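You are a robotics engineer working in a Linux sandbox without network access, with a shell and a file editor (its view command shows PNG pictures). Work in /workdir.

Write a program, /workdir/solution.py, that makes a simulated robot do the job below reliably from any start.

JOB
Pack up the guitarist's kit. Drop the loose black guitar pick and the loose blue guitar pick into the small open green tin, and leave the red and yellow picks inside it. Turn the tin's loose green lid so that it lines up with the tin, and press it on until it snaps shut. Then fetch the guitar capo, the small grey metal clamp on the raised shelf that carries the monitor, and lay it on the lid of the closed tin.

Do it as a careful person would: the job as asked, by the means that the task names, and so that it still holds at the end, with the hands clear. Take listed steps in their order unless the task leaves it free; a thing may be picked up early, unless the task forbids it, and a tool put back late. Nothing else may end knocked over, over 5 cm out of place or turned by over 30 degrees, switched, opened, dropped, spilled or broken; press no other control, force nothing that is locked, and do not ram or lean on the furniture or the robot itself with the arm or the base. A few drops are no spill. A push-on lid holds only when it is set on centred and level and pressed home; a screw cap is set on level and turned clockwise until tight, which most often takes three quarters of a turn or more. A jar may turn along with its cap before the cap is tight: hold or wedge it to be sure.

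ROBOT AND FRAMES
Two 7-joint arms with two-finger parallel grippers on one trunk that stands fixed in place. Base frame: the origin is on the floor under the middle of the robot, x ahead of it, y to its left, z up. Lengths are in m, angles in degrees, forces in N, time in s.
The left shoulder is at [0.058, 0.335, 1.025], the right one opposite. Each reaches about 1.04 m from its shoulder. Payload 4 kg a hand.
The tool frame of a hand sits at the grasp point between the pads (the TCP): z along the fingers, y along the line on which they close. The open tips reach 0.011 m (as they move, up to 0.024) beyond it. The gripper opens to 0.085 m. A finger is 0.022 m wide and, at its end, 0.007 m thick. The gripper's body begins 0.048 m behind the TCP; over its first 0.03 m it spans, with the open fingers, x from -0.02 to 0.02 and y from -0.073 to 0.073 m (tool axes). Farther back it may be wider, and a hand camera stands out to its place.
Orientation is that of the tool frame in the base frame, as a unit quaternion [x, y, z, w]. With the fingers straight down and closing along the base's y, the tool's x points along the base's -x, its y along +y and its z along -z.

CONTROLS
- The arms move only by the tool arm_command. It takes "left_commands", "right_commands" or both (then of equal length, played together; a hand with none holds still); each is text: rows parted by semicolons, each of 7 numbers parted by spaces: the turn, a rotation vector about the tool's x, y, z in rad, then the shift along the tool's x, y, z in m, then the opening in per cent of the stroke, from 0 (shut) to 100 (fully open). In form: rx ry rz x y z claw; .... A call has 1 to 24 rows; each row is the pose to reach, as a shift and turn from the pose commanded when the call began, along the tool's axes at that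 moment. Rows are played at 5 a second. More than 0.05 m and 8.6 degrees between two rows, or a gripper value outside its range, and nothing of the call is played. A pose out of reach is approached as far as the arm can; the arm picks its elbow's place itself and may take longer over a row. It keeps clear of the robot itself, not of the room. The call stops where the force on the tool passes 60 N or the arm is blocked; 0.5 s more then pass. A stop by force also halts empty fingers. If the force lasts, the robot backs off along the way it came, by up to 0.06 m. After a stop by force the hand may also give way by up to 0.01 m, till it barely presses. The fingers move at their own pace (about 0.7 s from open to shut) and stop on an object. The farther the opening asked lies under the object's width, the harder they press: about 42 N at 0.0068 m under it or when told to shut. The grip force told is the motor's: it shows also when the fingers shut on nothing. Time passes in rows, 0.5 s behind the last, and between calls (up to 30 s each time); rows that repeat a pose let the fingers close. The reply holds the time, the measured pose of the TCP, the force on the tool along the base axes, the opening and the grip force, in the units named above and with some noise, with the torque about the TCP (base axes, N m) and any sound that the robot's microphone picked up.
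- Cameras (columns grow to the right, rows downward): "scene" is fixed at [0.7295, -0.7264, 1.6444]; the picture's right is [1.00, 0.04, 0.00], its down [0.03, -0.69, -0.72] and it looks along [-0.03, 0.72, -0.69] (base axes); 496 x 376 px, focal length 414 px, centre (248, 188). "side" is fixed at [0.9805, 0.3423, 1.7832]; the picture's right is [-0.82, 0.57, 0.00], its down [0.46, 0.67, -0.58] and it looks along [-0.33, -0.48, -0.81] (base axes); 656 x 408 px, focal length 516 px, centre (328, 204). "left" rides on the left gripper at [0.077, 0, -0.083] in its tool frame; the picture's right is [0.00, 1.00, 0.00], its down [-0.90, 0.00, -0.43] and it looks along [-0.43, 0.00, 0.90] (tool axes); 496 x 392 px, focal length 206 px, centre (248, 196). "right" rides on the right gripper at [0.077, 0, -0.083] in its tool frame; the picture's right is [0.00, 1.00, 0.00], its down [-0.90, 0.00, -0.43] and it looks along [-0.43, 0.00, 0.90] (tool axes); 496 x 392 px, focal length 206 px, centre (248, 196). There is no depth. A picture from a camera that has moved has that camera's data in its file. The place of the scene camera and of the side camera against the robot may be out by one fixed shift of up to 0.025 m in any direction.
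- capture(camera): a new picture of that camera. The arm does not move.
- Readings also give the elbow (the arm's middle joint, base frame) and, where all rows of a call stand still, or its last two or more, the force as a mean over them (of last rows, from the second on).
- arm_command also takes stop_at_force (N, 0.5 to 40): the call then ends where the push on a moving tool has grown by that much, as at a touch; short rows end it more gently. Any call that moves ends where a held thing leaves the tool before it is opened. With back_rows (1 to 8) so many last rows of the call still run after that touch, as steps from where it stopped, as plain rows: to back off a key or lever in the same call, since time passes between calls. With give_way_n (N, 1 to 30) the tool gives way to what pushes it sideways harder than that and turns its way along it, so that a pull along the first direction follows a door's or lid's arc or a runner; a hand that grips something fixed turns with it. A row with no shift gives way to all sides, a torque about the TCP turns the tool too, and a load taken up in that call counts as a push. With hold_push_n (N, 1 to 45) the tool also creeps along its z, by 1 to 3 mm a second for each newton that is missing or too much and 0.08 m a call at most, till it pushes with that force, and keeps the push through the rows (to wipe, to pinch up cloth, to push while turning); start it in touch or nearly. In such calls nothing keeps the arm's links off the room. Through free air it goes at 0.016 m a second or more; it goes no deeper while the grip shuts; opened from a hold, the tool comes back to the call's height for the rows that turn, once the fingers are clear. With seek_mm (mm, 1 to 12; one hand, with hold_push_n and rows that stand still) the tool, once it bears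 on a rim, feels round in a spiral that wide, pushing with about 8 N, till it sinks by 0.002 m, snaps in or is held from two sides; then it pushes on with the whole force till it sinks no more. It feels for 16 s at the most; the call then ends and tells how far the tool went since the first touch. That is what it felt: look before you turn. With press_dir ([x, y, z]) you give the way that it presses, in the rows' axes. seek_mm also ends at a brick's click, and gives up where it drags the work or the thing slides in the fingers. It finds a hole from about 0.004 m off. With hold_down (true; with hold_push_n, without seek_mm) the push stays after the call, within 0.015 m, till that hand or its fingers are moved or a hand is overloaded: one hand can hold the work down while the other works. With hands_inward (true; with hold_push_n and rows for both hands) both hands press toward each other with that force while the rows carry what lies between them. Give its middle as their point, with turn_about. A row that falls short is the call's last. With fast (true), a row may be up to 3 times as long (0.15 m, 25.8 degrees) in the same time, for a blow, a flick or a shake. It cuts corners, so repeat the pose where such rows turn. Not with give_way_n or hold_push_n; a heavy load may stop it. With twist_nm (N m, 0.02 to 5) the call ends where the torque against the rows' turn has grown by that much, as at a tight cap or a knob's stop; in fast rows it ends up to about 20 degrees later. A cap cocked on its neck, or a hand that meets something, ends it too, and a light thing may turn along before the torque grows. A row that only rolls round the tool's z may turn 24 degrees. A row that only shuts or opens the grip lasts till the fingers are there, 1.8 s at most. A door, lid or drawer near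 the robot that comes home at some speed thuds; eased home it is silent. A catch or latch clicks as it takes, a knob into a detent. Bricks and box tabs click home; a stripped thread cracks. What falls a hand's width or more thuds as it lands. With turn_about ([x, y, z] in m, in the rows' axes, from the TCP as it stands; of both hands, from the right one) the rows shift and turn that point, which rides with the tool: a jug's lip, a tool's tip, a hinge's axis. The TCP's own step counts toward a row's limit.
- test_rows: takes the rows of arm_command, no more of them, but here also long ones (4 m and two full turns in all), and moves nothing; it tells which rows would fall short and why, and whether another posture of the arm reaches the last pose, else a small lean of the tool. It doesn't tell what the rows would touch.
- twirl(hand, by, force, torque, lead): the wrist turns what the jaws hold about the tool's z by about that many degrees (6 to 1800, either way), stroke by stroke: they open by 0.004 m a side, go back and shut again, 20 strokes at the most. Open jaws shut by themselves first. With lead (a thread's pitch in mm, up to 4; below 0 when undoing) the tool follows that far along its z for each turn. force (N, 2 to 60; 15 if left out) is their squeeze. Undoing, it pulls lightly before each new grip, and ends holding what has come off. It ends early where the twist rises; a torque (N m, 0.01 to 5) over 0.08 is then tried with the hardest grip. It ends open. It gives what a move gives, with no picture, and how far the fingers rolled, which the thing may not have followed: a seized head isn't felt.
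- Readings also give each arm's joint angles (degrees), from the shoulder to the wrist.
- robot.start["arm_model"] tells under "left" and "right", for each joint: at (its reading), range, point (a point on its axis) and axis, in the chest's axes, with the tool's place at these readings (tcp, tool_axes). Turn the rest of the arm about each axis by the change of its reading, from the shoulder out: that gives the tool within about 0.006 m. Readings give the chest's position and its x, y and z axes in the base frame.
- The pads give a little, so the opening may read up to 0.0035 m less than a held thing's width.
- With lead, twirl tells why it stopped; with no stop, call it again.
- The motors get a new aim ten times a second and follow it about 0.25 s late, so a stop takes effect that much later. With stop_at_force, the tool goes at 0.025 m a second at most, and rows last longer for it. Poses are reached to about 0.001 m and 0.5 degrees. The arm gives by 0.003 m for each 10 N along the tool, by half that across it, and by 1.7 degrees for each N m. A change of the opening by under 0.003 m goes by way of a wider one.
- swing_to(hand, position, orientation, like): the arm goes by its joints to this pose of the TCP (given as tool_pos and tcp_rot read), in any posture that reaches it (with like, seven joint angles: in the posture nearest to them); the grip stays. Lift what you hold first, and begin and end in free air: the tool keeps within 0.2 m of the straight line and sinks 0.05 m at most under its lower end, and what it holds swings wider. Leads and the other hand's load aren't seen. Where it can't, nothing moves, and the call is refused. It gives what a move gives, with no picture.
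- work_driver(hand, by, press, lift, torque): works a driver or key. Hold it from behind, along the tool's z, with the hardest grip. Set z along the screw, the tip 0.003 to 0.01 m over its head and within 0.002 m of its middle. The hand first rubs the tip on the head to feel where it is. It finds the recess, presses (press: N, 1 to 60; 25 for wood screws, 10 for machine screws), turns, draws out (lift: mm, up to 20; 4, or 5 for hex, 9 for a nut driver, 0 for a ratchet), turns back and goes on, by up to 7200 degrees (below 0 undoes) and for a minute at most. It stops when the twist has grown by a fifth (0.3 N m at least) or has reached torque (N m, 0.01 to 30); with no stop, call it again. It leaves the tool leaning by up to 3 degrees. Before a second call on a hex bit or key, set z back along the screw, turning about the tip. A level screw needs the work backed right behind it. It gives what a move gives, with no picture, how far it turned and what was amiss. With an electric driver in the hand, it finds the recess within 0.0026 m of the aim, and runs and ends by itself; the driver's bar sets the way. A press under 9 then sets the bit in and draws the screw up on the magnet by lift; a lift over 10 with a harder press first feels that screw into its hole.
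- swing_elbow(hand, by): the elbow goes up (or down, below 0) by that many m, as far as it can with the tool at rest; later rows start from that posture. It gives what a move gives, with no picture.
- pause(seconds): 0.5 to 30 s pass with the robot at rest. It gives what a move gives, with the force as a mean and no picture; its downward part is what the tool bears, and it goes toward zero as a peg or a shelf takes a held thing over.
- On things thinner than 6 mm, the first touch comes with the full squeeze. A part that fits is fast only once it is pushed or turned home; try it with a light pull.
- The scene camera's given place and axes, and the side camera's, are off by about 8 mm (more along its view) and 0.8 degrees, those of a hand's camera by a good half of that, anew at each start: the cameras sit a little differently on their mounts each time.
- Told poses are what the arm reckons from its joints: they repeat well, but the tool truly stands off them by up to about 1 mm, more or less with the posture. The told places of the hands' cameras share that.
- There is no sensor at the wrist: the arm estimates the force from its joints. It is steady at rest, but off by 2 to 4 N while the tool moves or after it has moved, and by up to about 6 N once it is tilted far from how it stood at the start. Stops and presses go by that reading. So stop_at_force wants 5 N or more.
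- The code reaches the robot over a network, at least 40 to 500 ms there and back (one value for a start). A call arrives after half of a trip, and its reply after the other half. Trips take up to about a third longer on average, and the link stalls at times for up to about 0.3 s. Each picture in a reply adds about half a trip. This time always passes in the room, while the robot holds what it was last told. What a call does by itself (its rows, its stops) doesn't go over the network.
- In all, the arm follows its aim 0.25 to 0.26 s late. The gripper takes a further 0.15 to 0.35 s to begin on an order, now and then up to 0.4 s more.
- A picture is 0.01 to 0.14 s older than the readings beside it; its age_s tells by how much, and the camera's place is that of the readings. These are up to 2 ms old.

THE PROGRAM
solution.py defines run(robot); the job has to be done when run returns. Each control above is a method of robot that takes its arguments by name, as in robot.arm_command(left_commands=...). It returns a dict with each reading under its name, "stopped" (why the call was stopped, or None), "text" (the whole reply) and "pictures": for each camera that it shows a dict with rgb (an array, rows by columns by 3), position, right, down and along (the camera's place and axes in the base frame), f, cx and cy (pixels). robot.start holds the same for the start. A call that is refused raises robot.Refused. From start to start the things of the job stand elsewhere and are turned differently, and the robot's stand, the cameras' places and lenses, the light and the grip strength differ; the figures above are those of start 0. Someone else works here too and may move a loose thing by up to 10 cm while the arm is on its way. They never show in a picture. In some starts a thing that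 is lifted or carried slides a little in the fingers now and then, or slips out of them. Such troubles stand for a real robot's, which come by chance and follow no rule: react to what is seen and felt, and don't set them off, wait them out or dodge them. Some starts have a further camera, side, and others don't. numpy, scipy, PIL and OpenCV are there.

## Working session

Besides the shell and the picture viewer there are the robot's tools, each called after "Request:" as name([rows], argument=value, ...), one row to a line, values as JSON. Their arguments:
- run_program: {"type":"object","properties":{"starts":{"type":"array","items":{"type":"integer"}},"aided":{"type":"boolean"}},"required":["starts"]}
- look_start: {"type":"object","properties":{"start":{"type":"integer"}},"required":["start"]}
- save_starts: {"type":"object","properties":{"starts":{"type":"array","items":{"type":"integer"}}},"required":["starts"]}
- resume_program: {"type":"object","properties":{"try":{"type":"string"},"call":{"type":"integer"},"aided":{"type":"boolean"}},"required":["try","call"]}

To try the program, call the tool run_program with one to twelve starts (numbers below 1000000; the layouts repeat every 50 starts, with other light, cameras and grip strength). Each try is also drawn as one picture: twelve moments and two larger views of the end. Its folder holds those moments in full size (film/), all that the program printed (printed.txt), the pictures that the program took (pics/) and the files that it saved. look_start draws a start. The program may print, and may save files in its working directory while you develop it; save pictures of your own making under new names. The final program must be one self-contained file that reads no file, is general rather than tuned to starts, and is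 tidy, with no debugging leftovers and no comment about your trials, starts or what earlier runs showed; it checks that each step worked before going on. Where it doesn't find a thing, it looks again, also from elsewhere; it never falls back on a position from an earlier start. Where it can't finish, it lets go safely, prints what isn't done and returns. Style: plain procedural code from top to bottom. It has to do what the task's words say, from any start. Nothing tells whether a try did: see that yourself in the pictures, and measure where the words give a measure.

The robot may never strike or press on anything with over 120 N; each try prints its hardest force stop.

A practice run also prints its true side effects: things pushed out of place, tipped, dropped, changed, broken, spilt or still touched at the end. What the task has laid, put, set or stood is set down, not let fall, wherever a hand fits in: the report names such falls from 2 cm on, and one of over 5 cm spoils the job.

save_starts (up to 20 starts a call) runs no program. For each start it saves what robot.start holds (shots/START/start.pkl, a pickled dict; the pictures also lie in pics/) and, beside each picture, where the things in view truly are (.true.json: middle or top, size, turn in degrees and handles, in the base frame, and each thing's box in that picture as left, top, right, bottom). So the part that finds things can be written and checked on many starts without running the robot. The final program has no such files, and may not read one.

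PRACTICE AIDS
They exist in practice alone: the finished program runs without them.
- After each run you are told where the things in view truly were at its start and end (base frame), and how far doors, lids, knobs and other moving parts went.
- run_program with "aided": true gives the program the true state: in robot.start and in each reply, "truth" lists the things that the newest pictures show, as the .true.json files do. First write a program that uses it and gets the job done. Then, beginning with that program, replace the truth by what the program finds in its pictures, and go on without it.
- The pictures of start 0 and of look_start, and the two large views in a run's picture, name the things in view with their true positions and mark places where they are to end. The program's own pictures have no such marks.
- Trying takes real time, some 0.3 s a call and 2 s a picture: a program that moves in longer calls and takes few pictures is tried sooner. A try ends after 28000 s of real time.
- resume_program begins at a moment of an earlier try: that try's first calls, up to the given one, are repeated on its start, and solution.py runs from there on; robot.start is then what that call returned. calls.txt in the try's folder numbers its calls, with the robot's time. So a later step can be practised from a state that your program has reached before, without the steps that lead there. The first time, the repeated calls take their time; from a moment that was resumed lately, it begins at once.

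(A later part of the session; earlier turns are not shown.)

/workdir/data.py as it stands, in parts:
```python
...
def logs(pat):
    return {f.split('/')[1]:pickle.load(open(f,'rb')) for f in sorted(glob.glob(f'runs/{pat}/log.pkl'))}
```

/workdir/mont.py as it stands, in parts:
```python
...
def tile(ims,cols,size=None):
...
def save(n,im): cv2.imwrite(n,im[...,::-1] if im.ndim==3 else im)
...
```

```bash
cd /workdir; cat job.py; cat fake.py; cat fakevision.py; cat data.py; cat mont.py
```

```text
# ---------------------------------------------------------------- picks

def pinch_pose(pick, way, flip, lean):
    """TCP and heading that put the fingertips' low corners on the desk at both ends of a pinch."""
    turn, width, forward, left = PINCHES[way]
    az = pick[3] + turn + flip
    slope = np.tan(np.radians(lean))
    middle = pick[:3] + forward * unit(pick[3]) + left * unit(pick[3] + 90) - PICK_HEIGHT * UP
    return middle - 0.00035 * (1 / slope - slope) * unit(az) - toe(az, lean, width + 0.007), az


def plan_pinch(name, misses):
    """The hand, way, side and lean that reach the pick with most room; ways that missed cost more."""
    pick = state['places'][name]
    options = []
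    for hand in SHOULDER:
        for way in range(len(PINCHES)):
            for flip in (-90, 90):
                for lean in (17, 23, 29, 35, 42):
                    pos, az = pinch_pose(pick, way, flip, lean)
                    if reachable(hand, pos + 0.03 * UP, az, lean):
                        cost = (crowding(pos, az, lean, PINCHES[way][1] + 0.007, name) + (way > 0) + lean / 60
                                + abs(wrap(az - bearing(hand, pos))) / 120 + 0.2 * state[hand]['parked']
                                + 0.35 * misses.count((hand, way, flip)))
                        options.append((cost, hand, way, flip, lean))
    return min(options)[1:] if options else None


def pinch(name, misses):
    """One try at lifting a pick by its rim; returns the hand that holds it, or None."""
    for _ in range(4):
        plan = plan_pinch(name, misses)
        if plan is None:
            return None
        hand, way, flip, lean = plan
        expected = state['places'][name]
        pos, az = pinch_pose(expected, way, flip, lean)
        travel(hand, pos + 0.03 * UP, az, lean, 0.05)
        pick = find(look(hand, 'pick hover ' + name), name, expected)
        if pick is None:
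            survey([name])
            return None
        state['places'][name] = pick
        if apart(pick, expected) < 0.006 and abs(wrap(pick[3] - expected[3])) < 12:
            break
    else:
        return None
    width = PINCHES[way][1]
    pos, az = pinch_pose(pick, way, flip, lean)
    move(hand, pos + 0.015 * UP, az, gap=width + 0.007, stop_at_force=8)
    if feel_down(hand, pos - 0.005 * UP) < 0.008:
        # A light squeeze holds the thin rim; a hard one rides over it.
        rise(hand, -0.0015, gap=width - (0.0018, 0.0023, 0.0014)[len(misses) % 3], hold=2)
        rise(hand, 0.01, step=0.004)
        say('PINCH', name, plan, holds_pick(hand))#DEBUG
        if holds_pick(hand):
            return hand
    misses.append((hand, way, flip))
    move(hand, gap=width + 0.007, hold=1)
    return None


def holds_pick(hand):
    return read(hand, 'finger_force') > 0.45


def over_tin(hand, z):
    """A pose with the fingertips over the middle of the tin, as near to the present lean as reach allows."""
    tin = state['places']['tin']
    az = bearing(hand, tin)
    for lean in np.arange(state[hand]['lean'], 56, 3):
        pos = at_height(tin, z) - toe(az, lean, 0.024)
        if reachable(hand, pos + 0.02 * UP, az, lean):
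            break
    return pos, az, lean


def drop_in_tin(hand, name):
    """Carries the held pick low to the tin and lets go inside it; tells whether it is seen there."""
    rise(hand, 0.022, step=0.01)
    for _ in range(4):
        expected = state['places']['tin']
        move(hand, *over_tin(hand, DESK + 0.032), step=0.025, hold=1)
        if not holds_pick(hand):
            break
        tin = find(look(hand, 'tin hover'), 'tin', expected)
        if tin is None:
            break
        state['places']['tin'] = tin
        if apart(tin, expected) < 0.01:
            feel_down(hand, over_tin(hand, TIN_FLOOR + 0.007)[0])
            break
    move(hand, gap=state[hand]['gap'] + 0.008, hold=2)
    lift_clear(hand, DESK + 0.075)
    move(hand, gap=0.07, hold=1)
    view = look(hand, 'dropped ' + name)
    pick = find(view, name, state['places']['tin'])
    return apart(pick, state['places']['tin']) < 0.03


def stow_pick(name):
    misses = []
    for _ in range(24):
        hand = pinch(name, misses)
        if hand:
            if drop_in_tin(hand, name):
                del state['places'][name]
                return True
            survey([name, 'tin'])
    return False


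# ---------------------------------------------------------------- lid

def lid_pose(place, flip, lean):
    """TCP and heading for jaws that span the width of a lid lying at this place."""
    az = place[3] + flip
    back = min(0.008, 0.003 / np.tan(np.radians(lean)) - 0.003 * np.tan(np.radians(lean)))
    return place[:3] - (LID[2] - 0.001) * UP - back * unit(az) - toe(az, lean, LID[1]), az


def plan_lid():
    """The hand, side and lean with which the lid can be both lifted and set on the tin."""
    lid, tin = state['places']['lid'], state['places']['tin']
    seat = np.array([tin[0], tin[1], CLOSED_TOP, tin[3]])
    options = []
    for hand in SHOULDER:
        for lean in range(12, 53, 5):
            for flip in (0, 180):
                pos, az = lid_pose(lid, flip, lean)
                for tin_flip in (0, 180):
                    end, end_az = lid_pose(seat, tin_flip, lean)
                    if reachable(hand, pos + 0.035 * UP, az, lean) and reachable(hand, end + 0.02 * UP, end_az, lean):
                        cost = (crowding(pos, az, lean, 0.078, 'lid') + lean / 30
                                + max(0, 0.015 - clearance(end, end_az, lean, 0.078, FURNITURE)) * 200
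                                + (abs(wrap(az - bearing(hand, pos))) + abs(wrap(end_az - bearing(hand, end)))) / 200)
                        options.append((cost, hand, flip, end_az, lean))
    return min(options)[1:] if options else None


def close_tin():
    plan = plan_lid()
    say('LID', plan)#DEBUG
    if plan is None:
        state['places']['lid'] = state['places']['tin']
        return False
    hand, flip, end_az, lean = plan
    tin = state['places']['tin']
    pos, az = lid_pose(np.array([tin[0], tin[1], CLOSED_TOP, tin[3]]), 0 if abs(wrap(end_az - tin[3])) < 90 else 180, lean)
    travel(hand, pos + 0.018 * UP, az, lean, FULL_GAP)
    state['places']['tin'] = find(look(hand, 'tin centred'), 'tin', tin)
    for _ in range(3):
        expected = state['places']['lid']
        pos, az = lid_pose(expected, flip, lean)
        travel(hand, pos + 0.035 * UP, az, lean, FULL_GAP)
        lid = state['places']['lid'] = find(look(hand, 'lid hover'), 'lid', expected)
        if apart(lid, expected) < 0.006:
            break
    pos, az = lid_pose(lid, flip, lean)
    move(hand, pos + 0.015 * UP, az, gap=0.078, stop_at_force=8)
    feel_down(hand, pos)
    move(hand, gap=0.06, hold=2)
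    rise(hand, 0.032, step=0.01)
    tin = state['places']['tin']
    flip = 0 if abs(wrap(end_az - tin[3])) < 90 else 180
    pos, az = lid_pose(np.array([tin[0], tin[1], CLOSED_TOP, tin[3]]), flip, lean)
    move(hand, pos + 0.025 * UP - 0.075 * unit(az), az, step=0.03, hold=1)
    tin = state['places']['tin'] = find(look(hand, 'tin ahead'), 'tin', tin)
    pos, az = lid_pose(np.array([tin[0], tin[1], CLOSED_TOP, tin[3]]), flip, lean)
    move(hand, pos + 0.012 * UP, az, step=0.02, hold=1)
    view = look(hand, 'lid over tin')
    lid = find(view, 'lid', tin)
    say('LIDERR', (lid - tin)[:2] * 1000, wrap(lid[3] - tin[3], 180))#DEBUG
    move(hand, state[hand]['pos'] + at_height(tin - lid, 0), state[hand]['az'] + wrap(tin[3] - lid[3], 180), hold=1)
    left = feel_down(hand, at_height(state[hand]['pos'], pos[2] - 0.003))
    say('SEAT', left, true_place(state['truth'], 'lid'), true_place(state['truth'], 'tin'))#DEBUG
    for _ in range(6):
        rise(hand, -0.003, hold=1)
        snapped = 'snap' in state['reply']['text']
        if snapped:
            break
    say('SNAP', snapped, true_place(state['truth'], 'lid'), true_place(state['truth'], 'tin'))#DEBUG
    move(hand, gap=0.078, hold=2)
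    lift_clear(hand, DESK + 0.085)
    state['places']['lid'] = find(look(hand, 'closed'), 'lid', tin)
    return snapped


# ---------------------------------------------------------------- capo

def capo_pose(bar, lean):
    az = wrap(bar[3] + 90, 180)
    return bar[:3] - (BAR[2] - 0.002) * UP + 0.003 * unit(az) - toe(az, lean, BAR[0]), az


def lay_capo():
    hand, lean = 'right', 55
    travel(hand, np.array([0.80, -0.30, 1.07]), 0, lean, FULL_GAP)
    bar = find(look(hand, 'shelf'), 'capo')
    for _ in range(3):
        expected = bar
        pos, az = capo_pose(bar, lean)
        move(hand, pos + 0.028 * UP - 0.015 * unit(az), az, hold=1)
        bar = find(look(hand, 'capo hover'), 'capo', bar)
        if apart(bar, expected) < 0.006:
            break
    pos, az = capo_pose(bar, lean)
    move(hand, pos + 0.022 * UP, az, stop_at_force=8)
    feel_down(hand, pos)
    move(hand, gap=0.058, hold=2)
    rise(hand, 0.015, step=0.005)
    look(hand, 'capo held')
    move(hand, state[hand]['pos'] - 0.13 * unit(0), step=0.025)
    lid = state['places']['lid']
    options = []
    for az in range(-60, 121, 5):
        middle = at_height(lid, CLOSED_TOP + BAR[2]) - CAPO_MIDDLE * unit(az)
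        pos = middle - (BAR[2] - 0.002) * UP + 0.003 * unit(az) - toe(az, lean, BAR[0])
        if reachable(hand, pos + 0.03 * UP, az, lean):
            options.append((abs(wrap(az + 90 - lid[3], 180)) / 100 + (wrap(az - bearing(hand, pos)) / 50) ** 2, az, pos))
    _, az, pos = min(options, key=lambda option: option[0])
    move(hand, pos + 0.02 * UP, az, step=0.025, hold=1)
    look(hand, 'capo over lid')
    left = feel_down(hand, pos - 0.006 * UP)
    say('LAY', left)#DEBUG
    move(hand, gap=FULL_GAP, hold=2)
    lift_clear(hand, DESK + 0.085)
    look(hand, 'capo laid')
    return True


def run(robot):
    state.update(robot=robot, reply=robot.start, places={})
    for hand in SHOULDER:
        state[hand] = {'gap': FULL_GAP, 'parked': False}
        adopt_measured_pose(hand)
    try:
        survey(['tin', 'lid', 'black', 'blue'])
        done = [stow_pick('black'), stow_pick('blue'), close_tin(), lay_capo()]
        say('DONE', done)
        for hand in SHOULDER:
            park(hand)
    finally:
        dump()
import pickle
np.set_printoptions(precision=4,suppress=True,linewidth=200)
LOG=[]; TXT=open('trace.txt','w')
def say(*a): print(*a,file=TXT,flush=True)
def trace(hand,goal,options):
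    r=state['reply']; state['truth']=r.get('truth')
    extra=[l for l in r['text'].split('\n') if not l.startswith(('left','right','chest','time','stopped'))]
    st=r['stopped'] and ('TOUCH' if 'as much as was asked' in r['stopped'] else r['stopped'][:110])
    say('  %s t=%.0f'%(hand[0],r['time']),goal[:3],'%.0f %.0f'%tuple(goal[3:]),'err',((read(hand,'tool_pos')-goal[:3])*1000).round(1),'F',r[hand+'_force'],'g',r[hand+'_finger_gap'],r[hand+'_finger_force'],'q',np.round(r[hand+'_joint angles']).astype(int),st or '',extra or '',options or '')
def things(name): return [t for t in state['truth'] if t['name']==name]
def log_view(hand,picture,tag,truth):
    state['truth']=truth
    LOG.append(dict(pic=picture,hand=hand,tag=tag,gap=float(read(hand,'finger_gap')),force=float(read(hand,'finger_force')),pose=tool_pose(hand),truth=truth,places={k:v.copy() for k,v in state['places'].items()}))
    say('LOOK',len(LOG)-1,hand,tag)
def dump(): pickle.dump(LOG,open('log.pkl','wb'))
def look(hand,tag=''):
    r=state['robot'].capture(camera=hand); log_view(hand,r['pictures'][hand],tag,r.get('truth')); return r['truth']
def true_place(view,name,near=None):
    n={'tin':'pick tin','lid':'tin lid','capo':'guitar capo'}.get(name,'guitar pick')
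    ts=[t for t in view if t['name']==n]
    if n=='guitar pick':
        if name not in state.setdefault('ids',{}):
            state['ids'][name]=[t for t in ts if t['centre'][2]<0.823][0 if name=='black' else 1]['centre']
        ts=[min(ts,key=lambda t:apart(t['centre'],state['ids'][name] if near is None else near))]
    if not ts: return None
    t=ts[0]; c=t['centre']
    if name=='capo': return np.array([*(np.array(c)-0.022*unit(t['yaw']+90))[:2],c[2]+0.004,t['yaw']])
    return np.array([c[0],c[1],t['foot_top_z'][1],t['yaw']+(-90 if n=='guitar pick' else 90)])
def find(view,name,near=None): return true_place(view,name,near)
def survey(names):
    for x,y in ((0.46,0.25),(0.46,0.0),(0.64,0.0),(0.64,0.25)):
        travel('left',np.array([x,y,0.955]),0,25,FULL_GAP); view=look('left','survey')
    for n in names: state['places'][n]=true_place(state['robot'].start['truth'] if n not in state['places'] and n!='lid' else view,n,state['places'].get(n))
import pickle,glob
def logs(pat):
    return {f.split('/')[1]:pickle.load(open(f,'rb')) for f in sorted(glob.glob(f'runs/{pat}/log.pkl'))}
import pickle,sys,numpy as np,cv2
def load(s): return pickle.load(open(f'/workdir/shots/{s}/start.pkl','rb'))
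def tile(ims,cols,size=None):
    if size is None: size=(max(i.shape[1] for i in ims),max(i.shape[0] for i in ims))
    out=[]
    for im in ims:
        c=np.zeros((size[1],size[0],3),np.uint8); 
        if im.ndim==2: im=np.dstack([im]*3)
        c[:im.shape[0],:im.shape[1]]=im[:size[1],:size[0]]; out.append(c)
    while len(out)%cols: out.append(np.zeros_like(out[0]))
    return np.vstack([np.hstack(out[i:i+cols]) for i in range(0,len(out),cols)])
def save(n,im): cv2.imwrite(n,im[...,::-1] if im.ndim==3 else im)
import json,glob
def pic(run,name):
    f=sorted(glob.glob(f'/workdir/runs/{run}/pics/{name}*.png'))[0]
    j=json.load(open(f[:-4]+'.json'))
    p={k:(np.array(v) if isinstance(v,list) else v) for k,v in j.items()}
    p['rgb']=cv2.imread(f)[...,::-1].copy(); return p
def proj(p,X):
    d=np.asarray(X)-p['position']; z=d@p['along']
    return np.stack([p['cx']+p['f']*(d@p['right'])/z,p['cy']+p['f']*(d@p['down'])/z],-1)
def top(p,c,half,res,z):
    # image: up=+x, left=+y
    n=int(2*half/res); a=(np.arange(n)-n/2+.5)*res
    X=np.stack(np.broadcast_arrays(c[0]-a[:,None],c[1]-a[None,:],z),-1)
    uv=(proj(p,X)-0.5).astype(np.float32)
    return cv2.remap(p['rgb'],uv[...,0],uv[...,1],cv2.INTER_CUBIC)
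def gam(im,g=0.6): return (255*(im/255.)**g).astype(np.uint8)
def grid(im,step):
    im=im.copy(); n=im.shape[0]
    for k in range(-20,21):
        for j in range(-20,21):
            x,y=int(n/2+k*step),int(n/2+j*step)
            cv2.circle(im,(x,y),2 if k==0 or j==0 else 1,(255,0,0),-1)
    return im
```

```bash
cd /workdir; ls runs; cat > t1.py <<'E'
from data import *; from mont import *
L=logs('016*')
for k,l in L.items(): print(k,len(l),[e['tag'] for e in l])
l=L[list(L)[0]]
print(l[0]['truth'])
ims=[e['pic']['rgb'] for k in list(L)[:3] for e in L[k] if e['tag']=='survey']
save('v/a.png',tile(ims,4))
E
python3 t1.py
```

```text
003_start0
004_start0
005_start0
006_start0
007_start0
008_start0
009_start0
010_start19
010_start36
011_start0
012_start1
012_start10
012_start16
012_start20
012_start24
012_start31
012_start5
012_start7
013_start0
013_start13
013_start2
013_start26
014_start0
015_start0
016_start53
016_start57
016_start61
016_start66
016_start71
016_start77
016_start82
016_start86
016_start53 19 ['survey', 'survey', 'survey', 'survey', 'pick hover black', 'dropped black', 'pick hover blue', 'tin hover', 'dropped blue', 'tin centred', 'lid hover', 'tin ahead', 'lid over tin', 'closed', 'shelf', 'capo hover', 'capo held', 'capo over lid', 'capo laid']
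016_start57 20 ['survey', 'survey', 'survey', 'survey', 'pick hover black', 'tin hover', 'dropped black', 'pick hover blue', 'tin hover', 'dropped blue', 'tin centred', 'lid hover', 'tin ahead', 'lid over tin', 'closed', 'shelf', 'capo hover', 'capo held', 'capo over lid', 'capo laid']
016_start61 21 ['survey', 'survey', 'survey', 'survey', 'pick hover black', 'tin hover', 'dropped black', 'pick hover blue', 'pick hover blue', 'tin hover', 'dropped blue', 'tin centred', 'lid hover', 'tin ahead', 'lid over tin', 'closed', 'shelf', 'capo hover', 'capo held', 'capo over lid', 'capo laid']
016_start66 20 ['survey', 'survey', 'survey', 'survey', 'pick hover black', 'tin hover', 'dropped black', 'pick hover blue', 'tin hover', 'dropped blue', 'tin centred', 'lid hover', 'tin ahead', 'lid over tin', 'closed', 'shelf', 'capo hover', 'capo held', 'capo over lid', 'capo laid']
016_start71 21 ['survey', 'survey', 'survey', 'survey', 'pick hover black', 'tin hover', 'dropped black', 'pick hover blue', 'tin hover', 'dropped blue', 'tin centred', 'lid hover', 'tin ahead', 'lid over tin', 'closed', 'shelf', 'capo hover', 'capo hover', 'capo held', 'capo over lid', 'capo laid']
016_start77 20 ['survey', 'survey', 'survey', 'survey', 'pick hover black', 'tin hover', 'dropped black', 'pick hover blue', 'tin hover', 'dropped blue', 'tin centred', 'lid hover', 'tin ahead', 'lid over tin', 'closed', 'shelf', 'capo hover', 'capo held', 'capo over lid', 'capo laid']
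016_start82 20 ['survey', 'survey', 'survey', 'survey', 'pick hover black', 'tin hover', 'dropped black', 'pick hover blue', 'tin hover', 'dropped blue', 'tin centred', 'lid hover', 'tin ahead', 'lid over tin', 'closed', 'shelf', 'capo hover', 'capo held', 'capo over lid', 'capo laid']
016_start86 20 ['survey', 'survey', 'survey', 'survey', 'pick hover black', 'tin hover', 'dropped black', 'pick hover blue', 'tin hover', 'dropped blue', 'tin centred', 'lid hover', 'tin ahead', 'lid over tin', 'closed', 'shelf', 'capo hover', 'capo held', 'capo over lid', 'capo laid']
[{'name': 'guitar pick', 'centre': [0.754, 0.016, 0.821], 'size': [0.022, 0.026, 0.001], 'yaw': -174.0, 'tilt': 0, 'foot_top_z': [0.82, 0.821]}, {'name': 'pick tin', 'centre': [0.737, -0.06, 0.83], 'size': [0.062, 0.082, 0.02], 'yaw': 130.0, 'tilt': 0, 'foot_top_z': [0.82, 0.84]}, {'name': 'guitar pick', 'centre': [0.657, 0.281, 0.821], 'size': [0.022, 0.026, 0.001], 'yaw': 22.0, 'tilt': 0, 'foot_top_z': [0.82, 0.821]}, {'name': 'guitar capo', 'centre': [0.988, -0.358, 0.987], 'size': [0.087, 0.055, 0.023], 'yaw': -93.0, 'tilt': 2, 'foot_top_z': [0.975, 1.0]}, {'name': 'tin lid', 'centre': [0.63, 0.15, 0.824], 'size': [0.066, 0.086, 0.008], 'yaw': -90.0, 'tilt': 0, 'foot_top_z': [0.82, 0.827]}, {'name': 'gel wrist rest', 'centre': [0.596, -0.66, 0.828], 'corners': [[0.626, -0.61, 0.82], [0.58, -0.601, 0.824], [0.564, -0.711, 0.824], [0.611, -0.716, 0.82]], 'top_z': 0.84}, {'name': 'instant print', 'centre': [0.825, 0.422, 0.981], 'size': [0.054, 0.086, 0.0], 'yaw': -86.0, 'tilt': 0, 'foot_top_z': [0.981, 0.981]}, {'name': 'keypad zero key', 'centre': [0.71, -0.522, 0.827], 'handles': [[0.71, -0.522, 0.829]], 'moves': 'slides', 'axis': [0.0, 0.0, -1.0], 'now': -0.0, 'shut_open': [0.0, 0.002]}, {'name': 'menu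 key', 'centre': [0.71, -0.382, 0.827], 'handles': [[0.71, -0.382, 0.829]], 'moves': 'slides', 'axis': [0.0, 0.0, -1.0], 'now': -0.0, 'shut_open': [0.0, 0.002]}, {'name': 'second alt key', 'centre': [0.71, -0.359, 0.827], 'handles': [[0.71, -0.359, 0.829]], 'moves': 'slides', 'axis': [0.0, 0.0, -1.0], 'now': -0.0, 'shut_open': [0.0, 0.002]}, {'name': 'second shift key', 'centre': [0.728, -0.414, 0.827], 'handles': [[0.728, -0.414, 0.829]], 'moves': 'slides', 'axis': [0.0, 0.0, -1.0], 'now': -0.0, 'shut_open': [0.0, 0.002]}, {'name': 'keypad enter key', 'centre': [0.719, -0.567, 0.827], 'handles': [[0.719, -0.567, 0.829]], 'moves': 'slides', 'axis': [0.0, 0.0, -1.0], 'now': -0.0, 'shut_open': [0.0, 0.002]}, {'name': 'slash key', 'centre': [0.728, -0.38, 0.827], 'handles': [[0.728, -0.38, 0.829]], 'moves': 'slides', 'axis': [0.0, 0.0, -1.0], 'now': -0.0, 'shut_open': [0.0, 0.002]}, {'name': 'guitar pick', 'centre': [0.721, -0.071, 0.825], 'size': [0.022, 0.026, 0.001], 'yaw': -140.0, 'tilt': 0, 'foot_top_z': [0.824, 0.825]}, {'name': 'guitar pick', 'centre': [0.749, -0.048, 0.825], 'size': [0.022, 0.026, 0.001], 'yaw': -140.0, 'tilt': 0, 'foot_top_z': [0.824, 0.825]}, {'name': 'dot key', 'centre': [0.728, -0.361, 0.827], 'handles': [[0.728, -0.361, 0.829]], 'moves': 'slides', 'axis': [0.0, 0.0, -1.0], 'now': -0.0, 'shut_open': [0.0, 0.002]}]
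```

View /workdir/v/a.png

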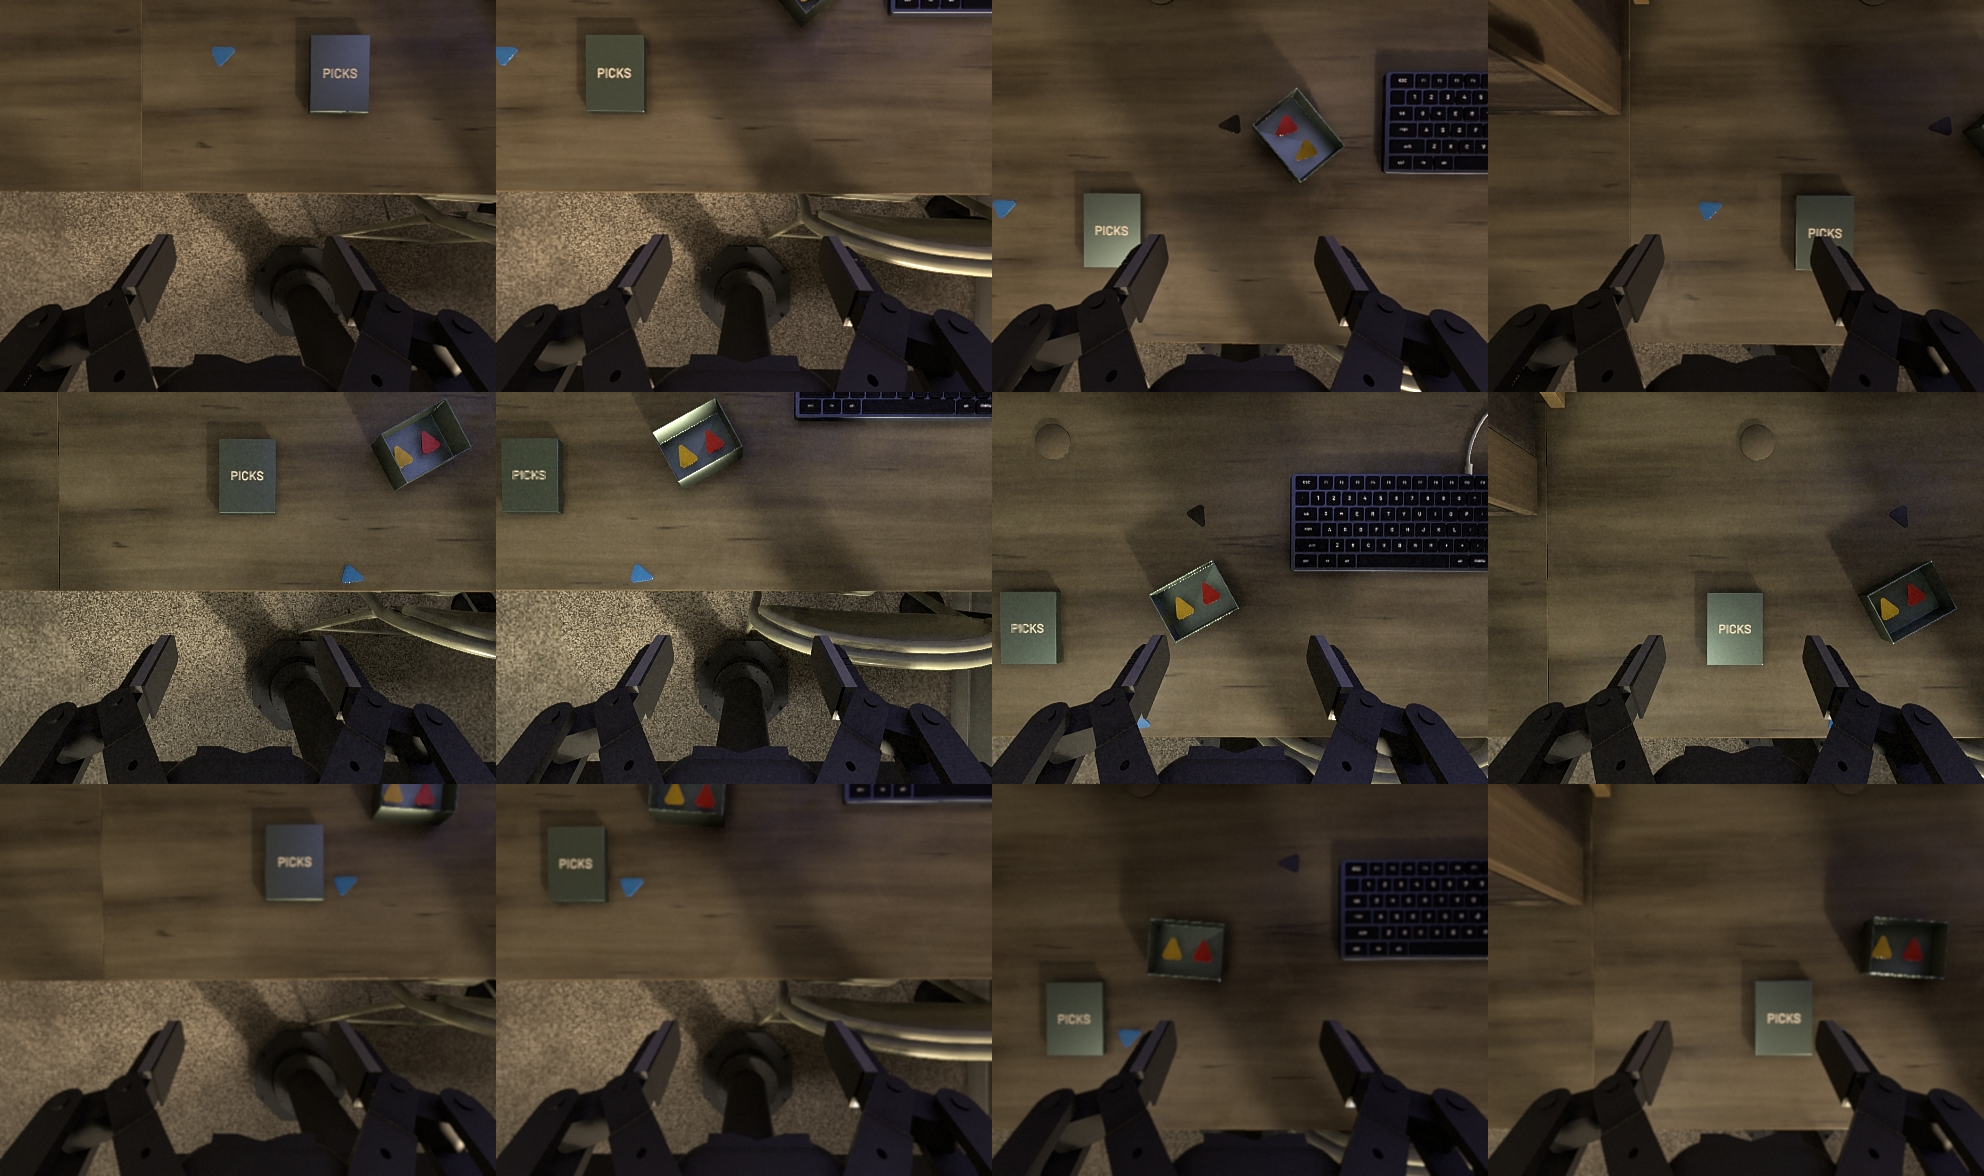

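```bash
cd /workdir; cat > t1.py <<'E'
from data import *; from mont import *
L=logs('016*')
tags=['pick hover black','pick hover blue','tin hover','dropped blue']
ims=[[e for e in L[k] if e['tag']==t][-1]['pic']['rgb'] for k in list(L)[:4] for t in tags]
save('v/a.png',tile(ims,4))
tags=['tin centred','lid hover','tin ahead','lid over tin']
ims=[[e for e in L[k] if e['tag']==t][-1]['pic']['rgb'] for k in list(L)[:4] for t in tags]
save('v/b.png',tile(ims,4))
E
python3 t1.py
```

```text
(no output)
```

View /workdir/v/a.png

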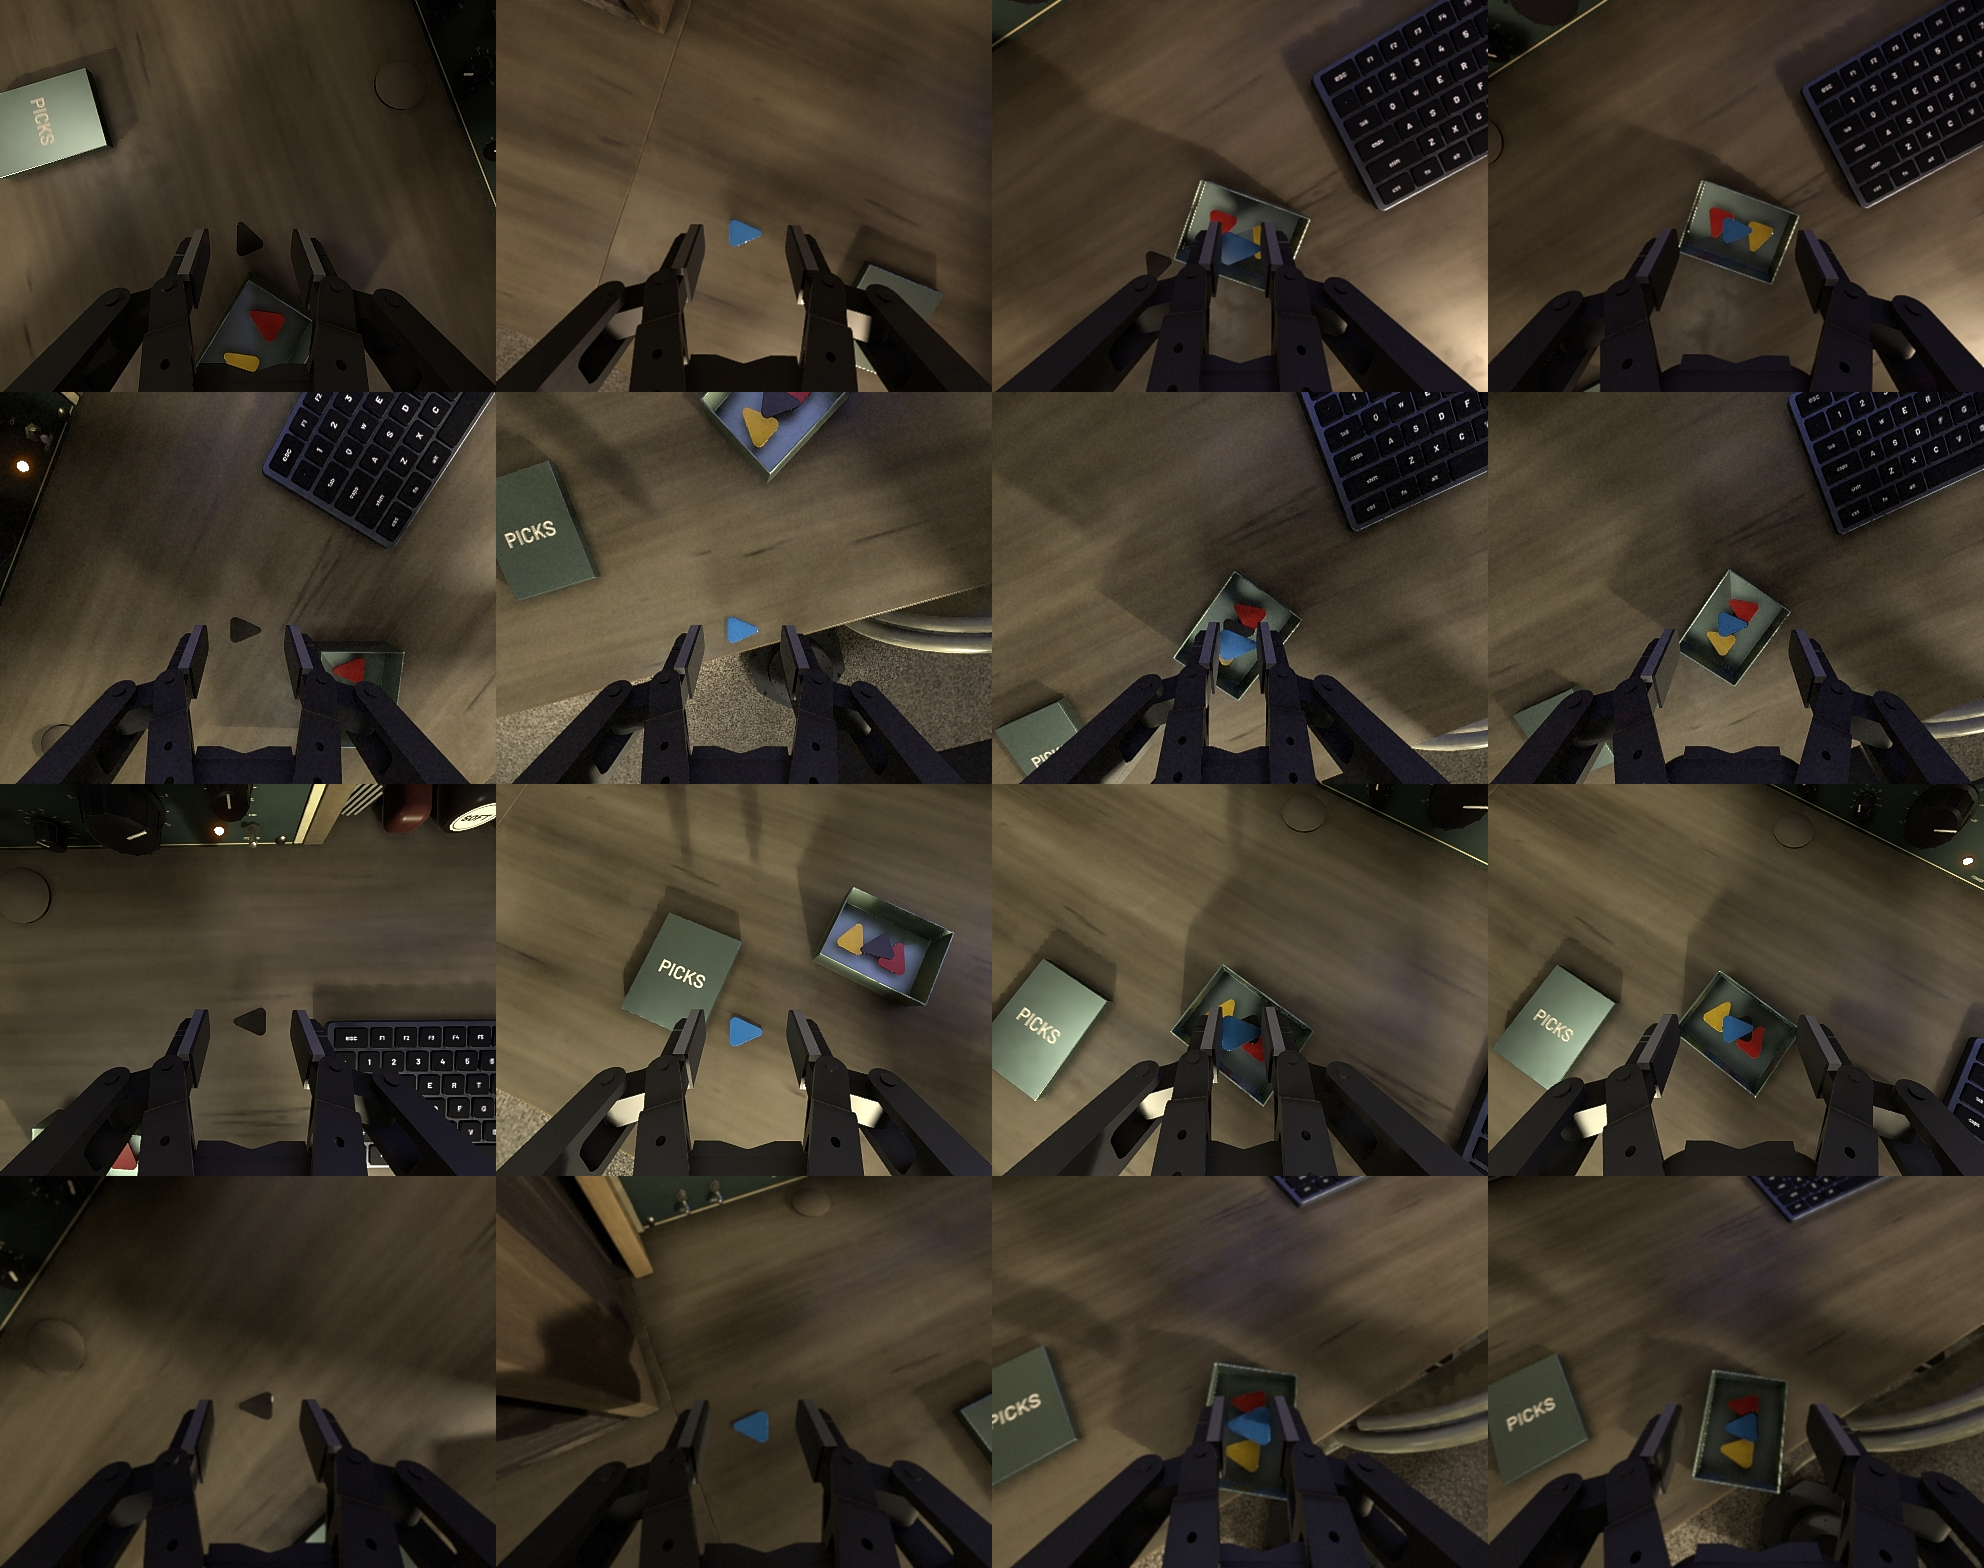

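View /workdir/v/b.png

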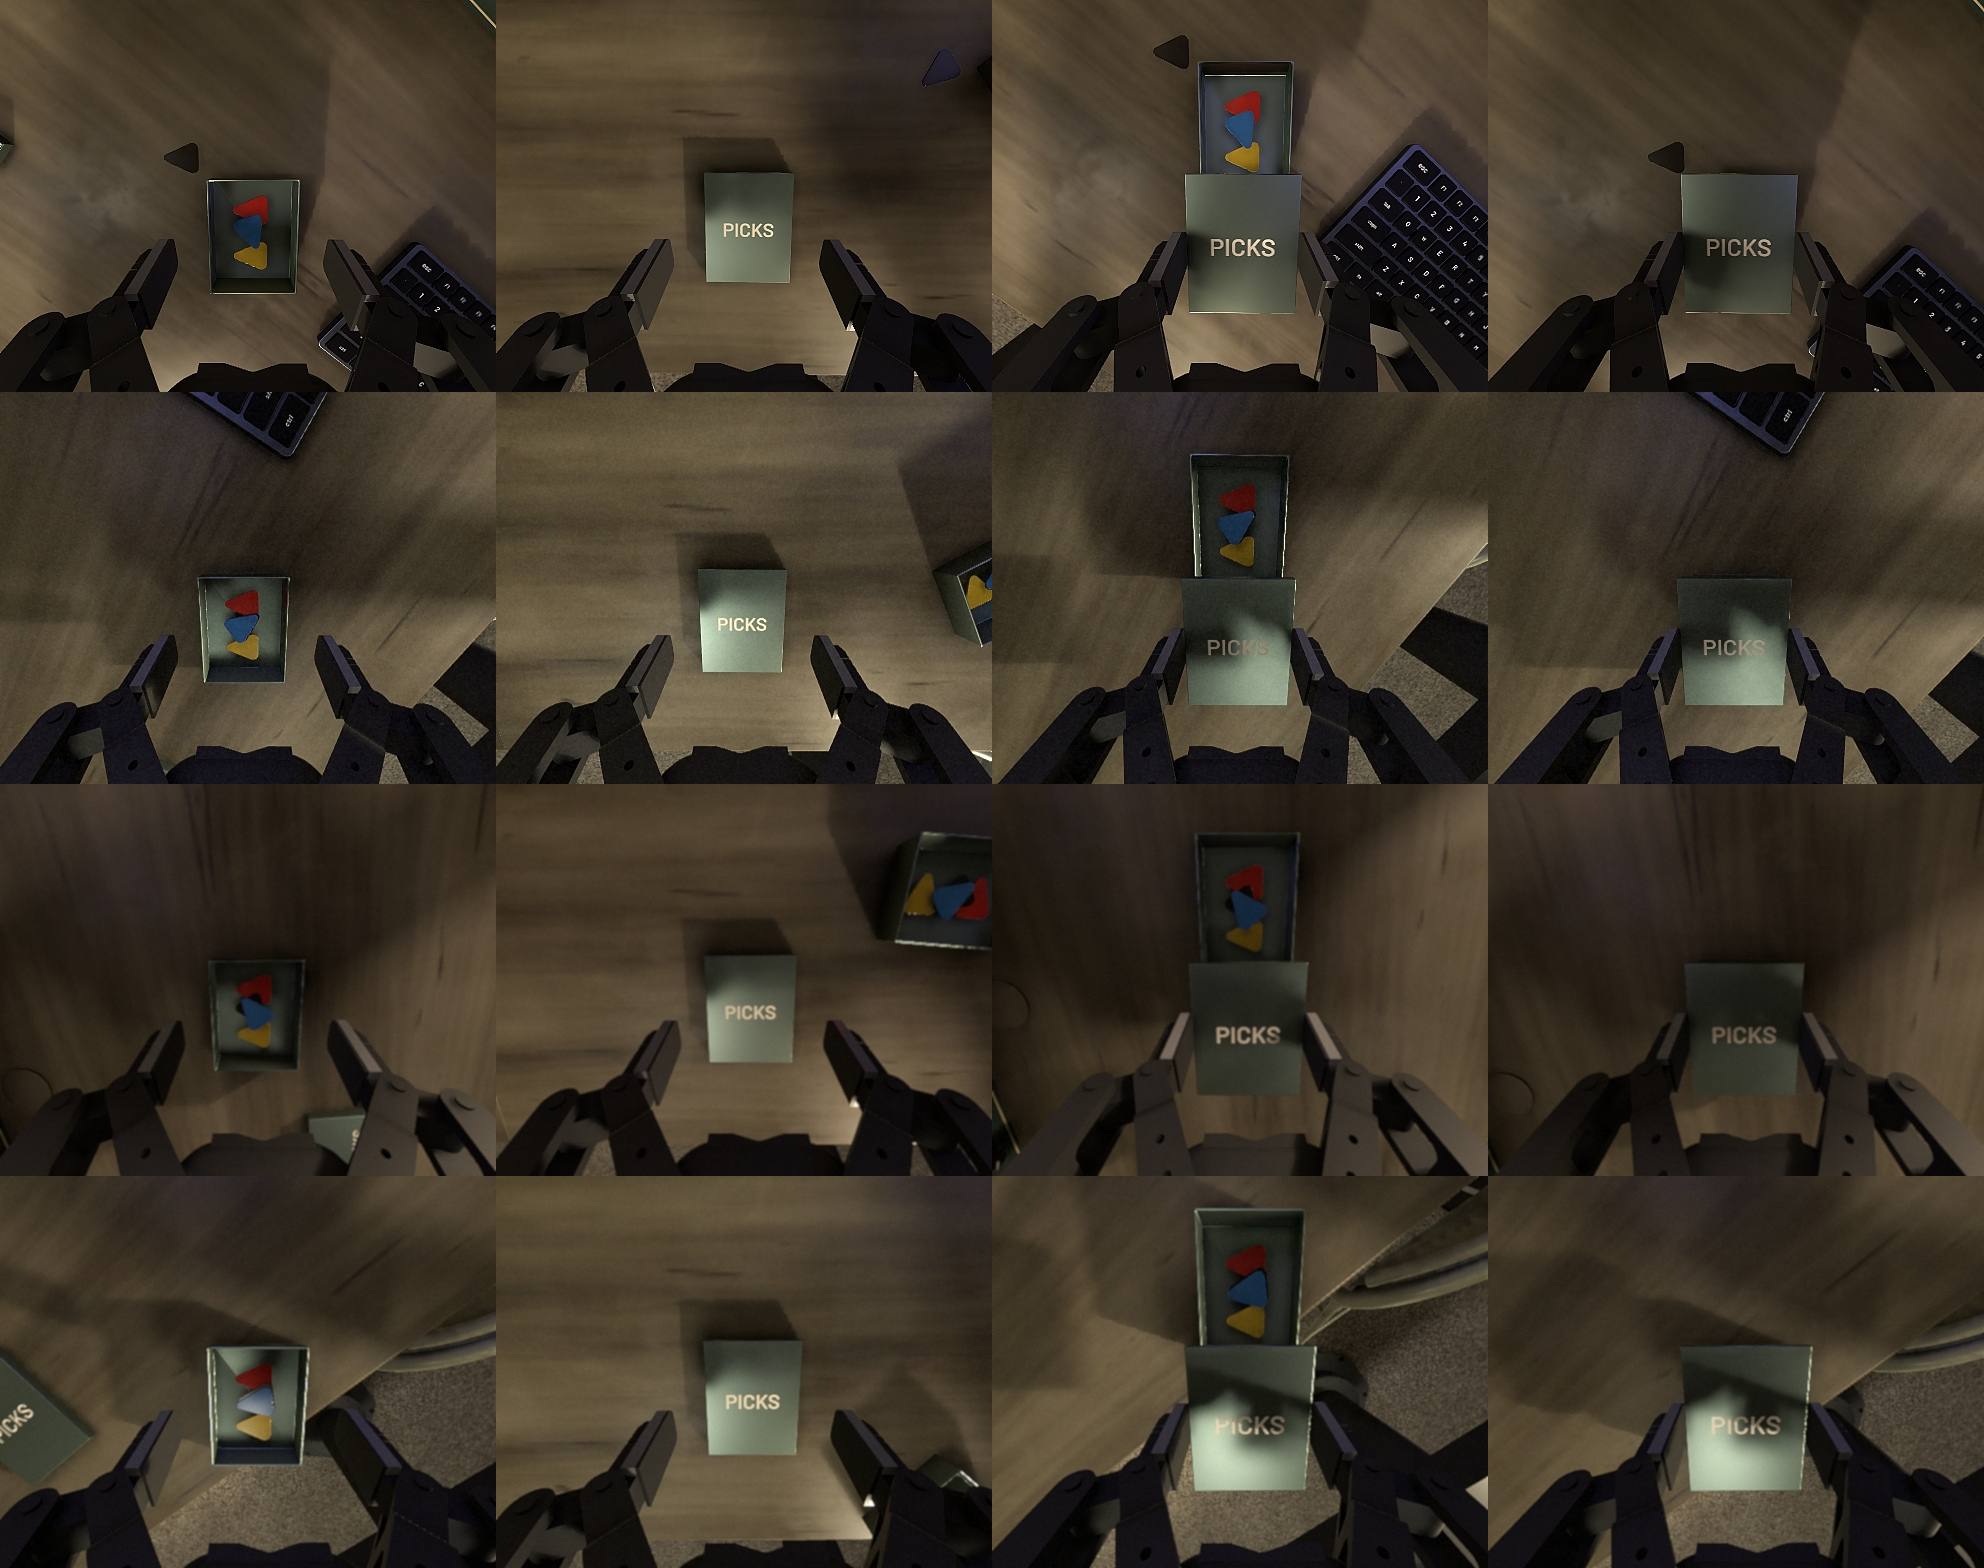

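```bash
cd /workdir; cat > t1.py <<'E'
from data import *; from mont import *
L=logs('016*')
ims=[]
for k in list(L)[:4]:
    for t in ['survey','pick hover blue','lid hover']:
        e=[e for e in L[k] if e['tag']==t][-1]
        im=gam(e['pic']['rgb'][205:392,110:390],0.5)
        ims.append(cv2.resize(im,None,fx=2.3,fy=2.3,interpolation=cv2.INTER_CUBIC))
        print(k,t,e['gap'],e['pic']['f'],e['hand'])
save('v/a.png',tile(ims,3))
E
python3 t1.py
```

```text
016_start53 survey 0.0851 205.6 left
016_start53 pick hover blue 0.0504 205.6 left
016_start53 lid hover 0.0849 205.6 right
016_start57 survey 0.0851 205.6 left
016_start57 pick hover blue 0.0506 205.6 left
016_start57 lid hover 0.0851 205.6 left
016_start61 survey 0.0851 205.6 left
016_start61 pick hover blue 0.0504 205.6 right
016_start61 lid hover 0.0851 205.6 left
016_start66 survey 0.0851 205.6 left
016_start66 pick hover blue 0.0503 205.6 left
016_start66 lid hover 0.0847 205.6 left
```

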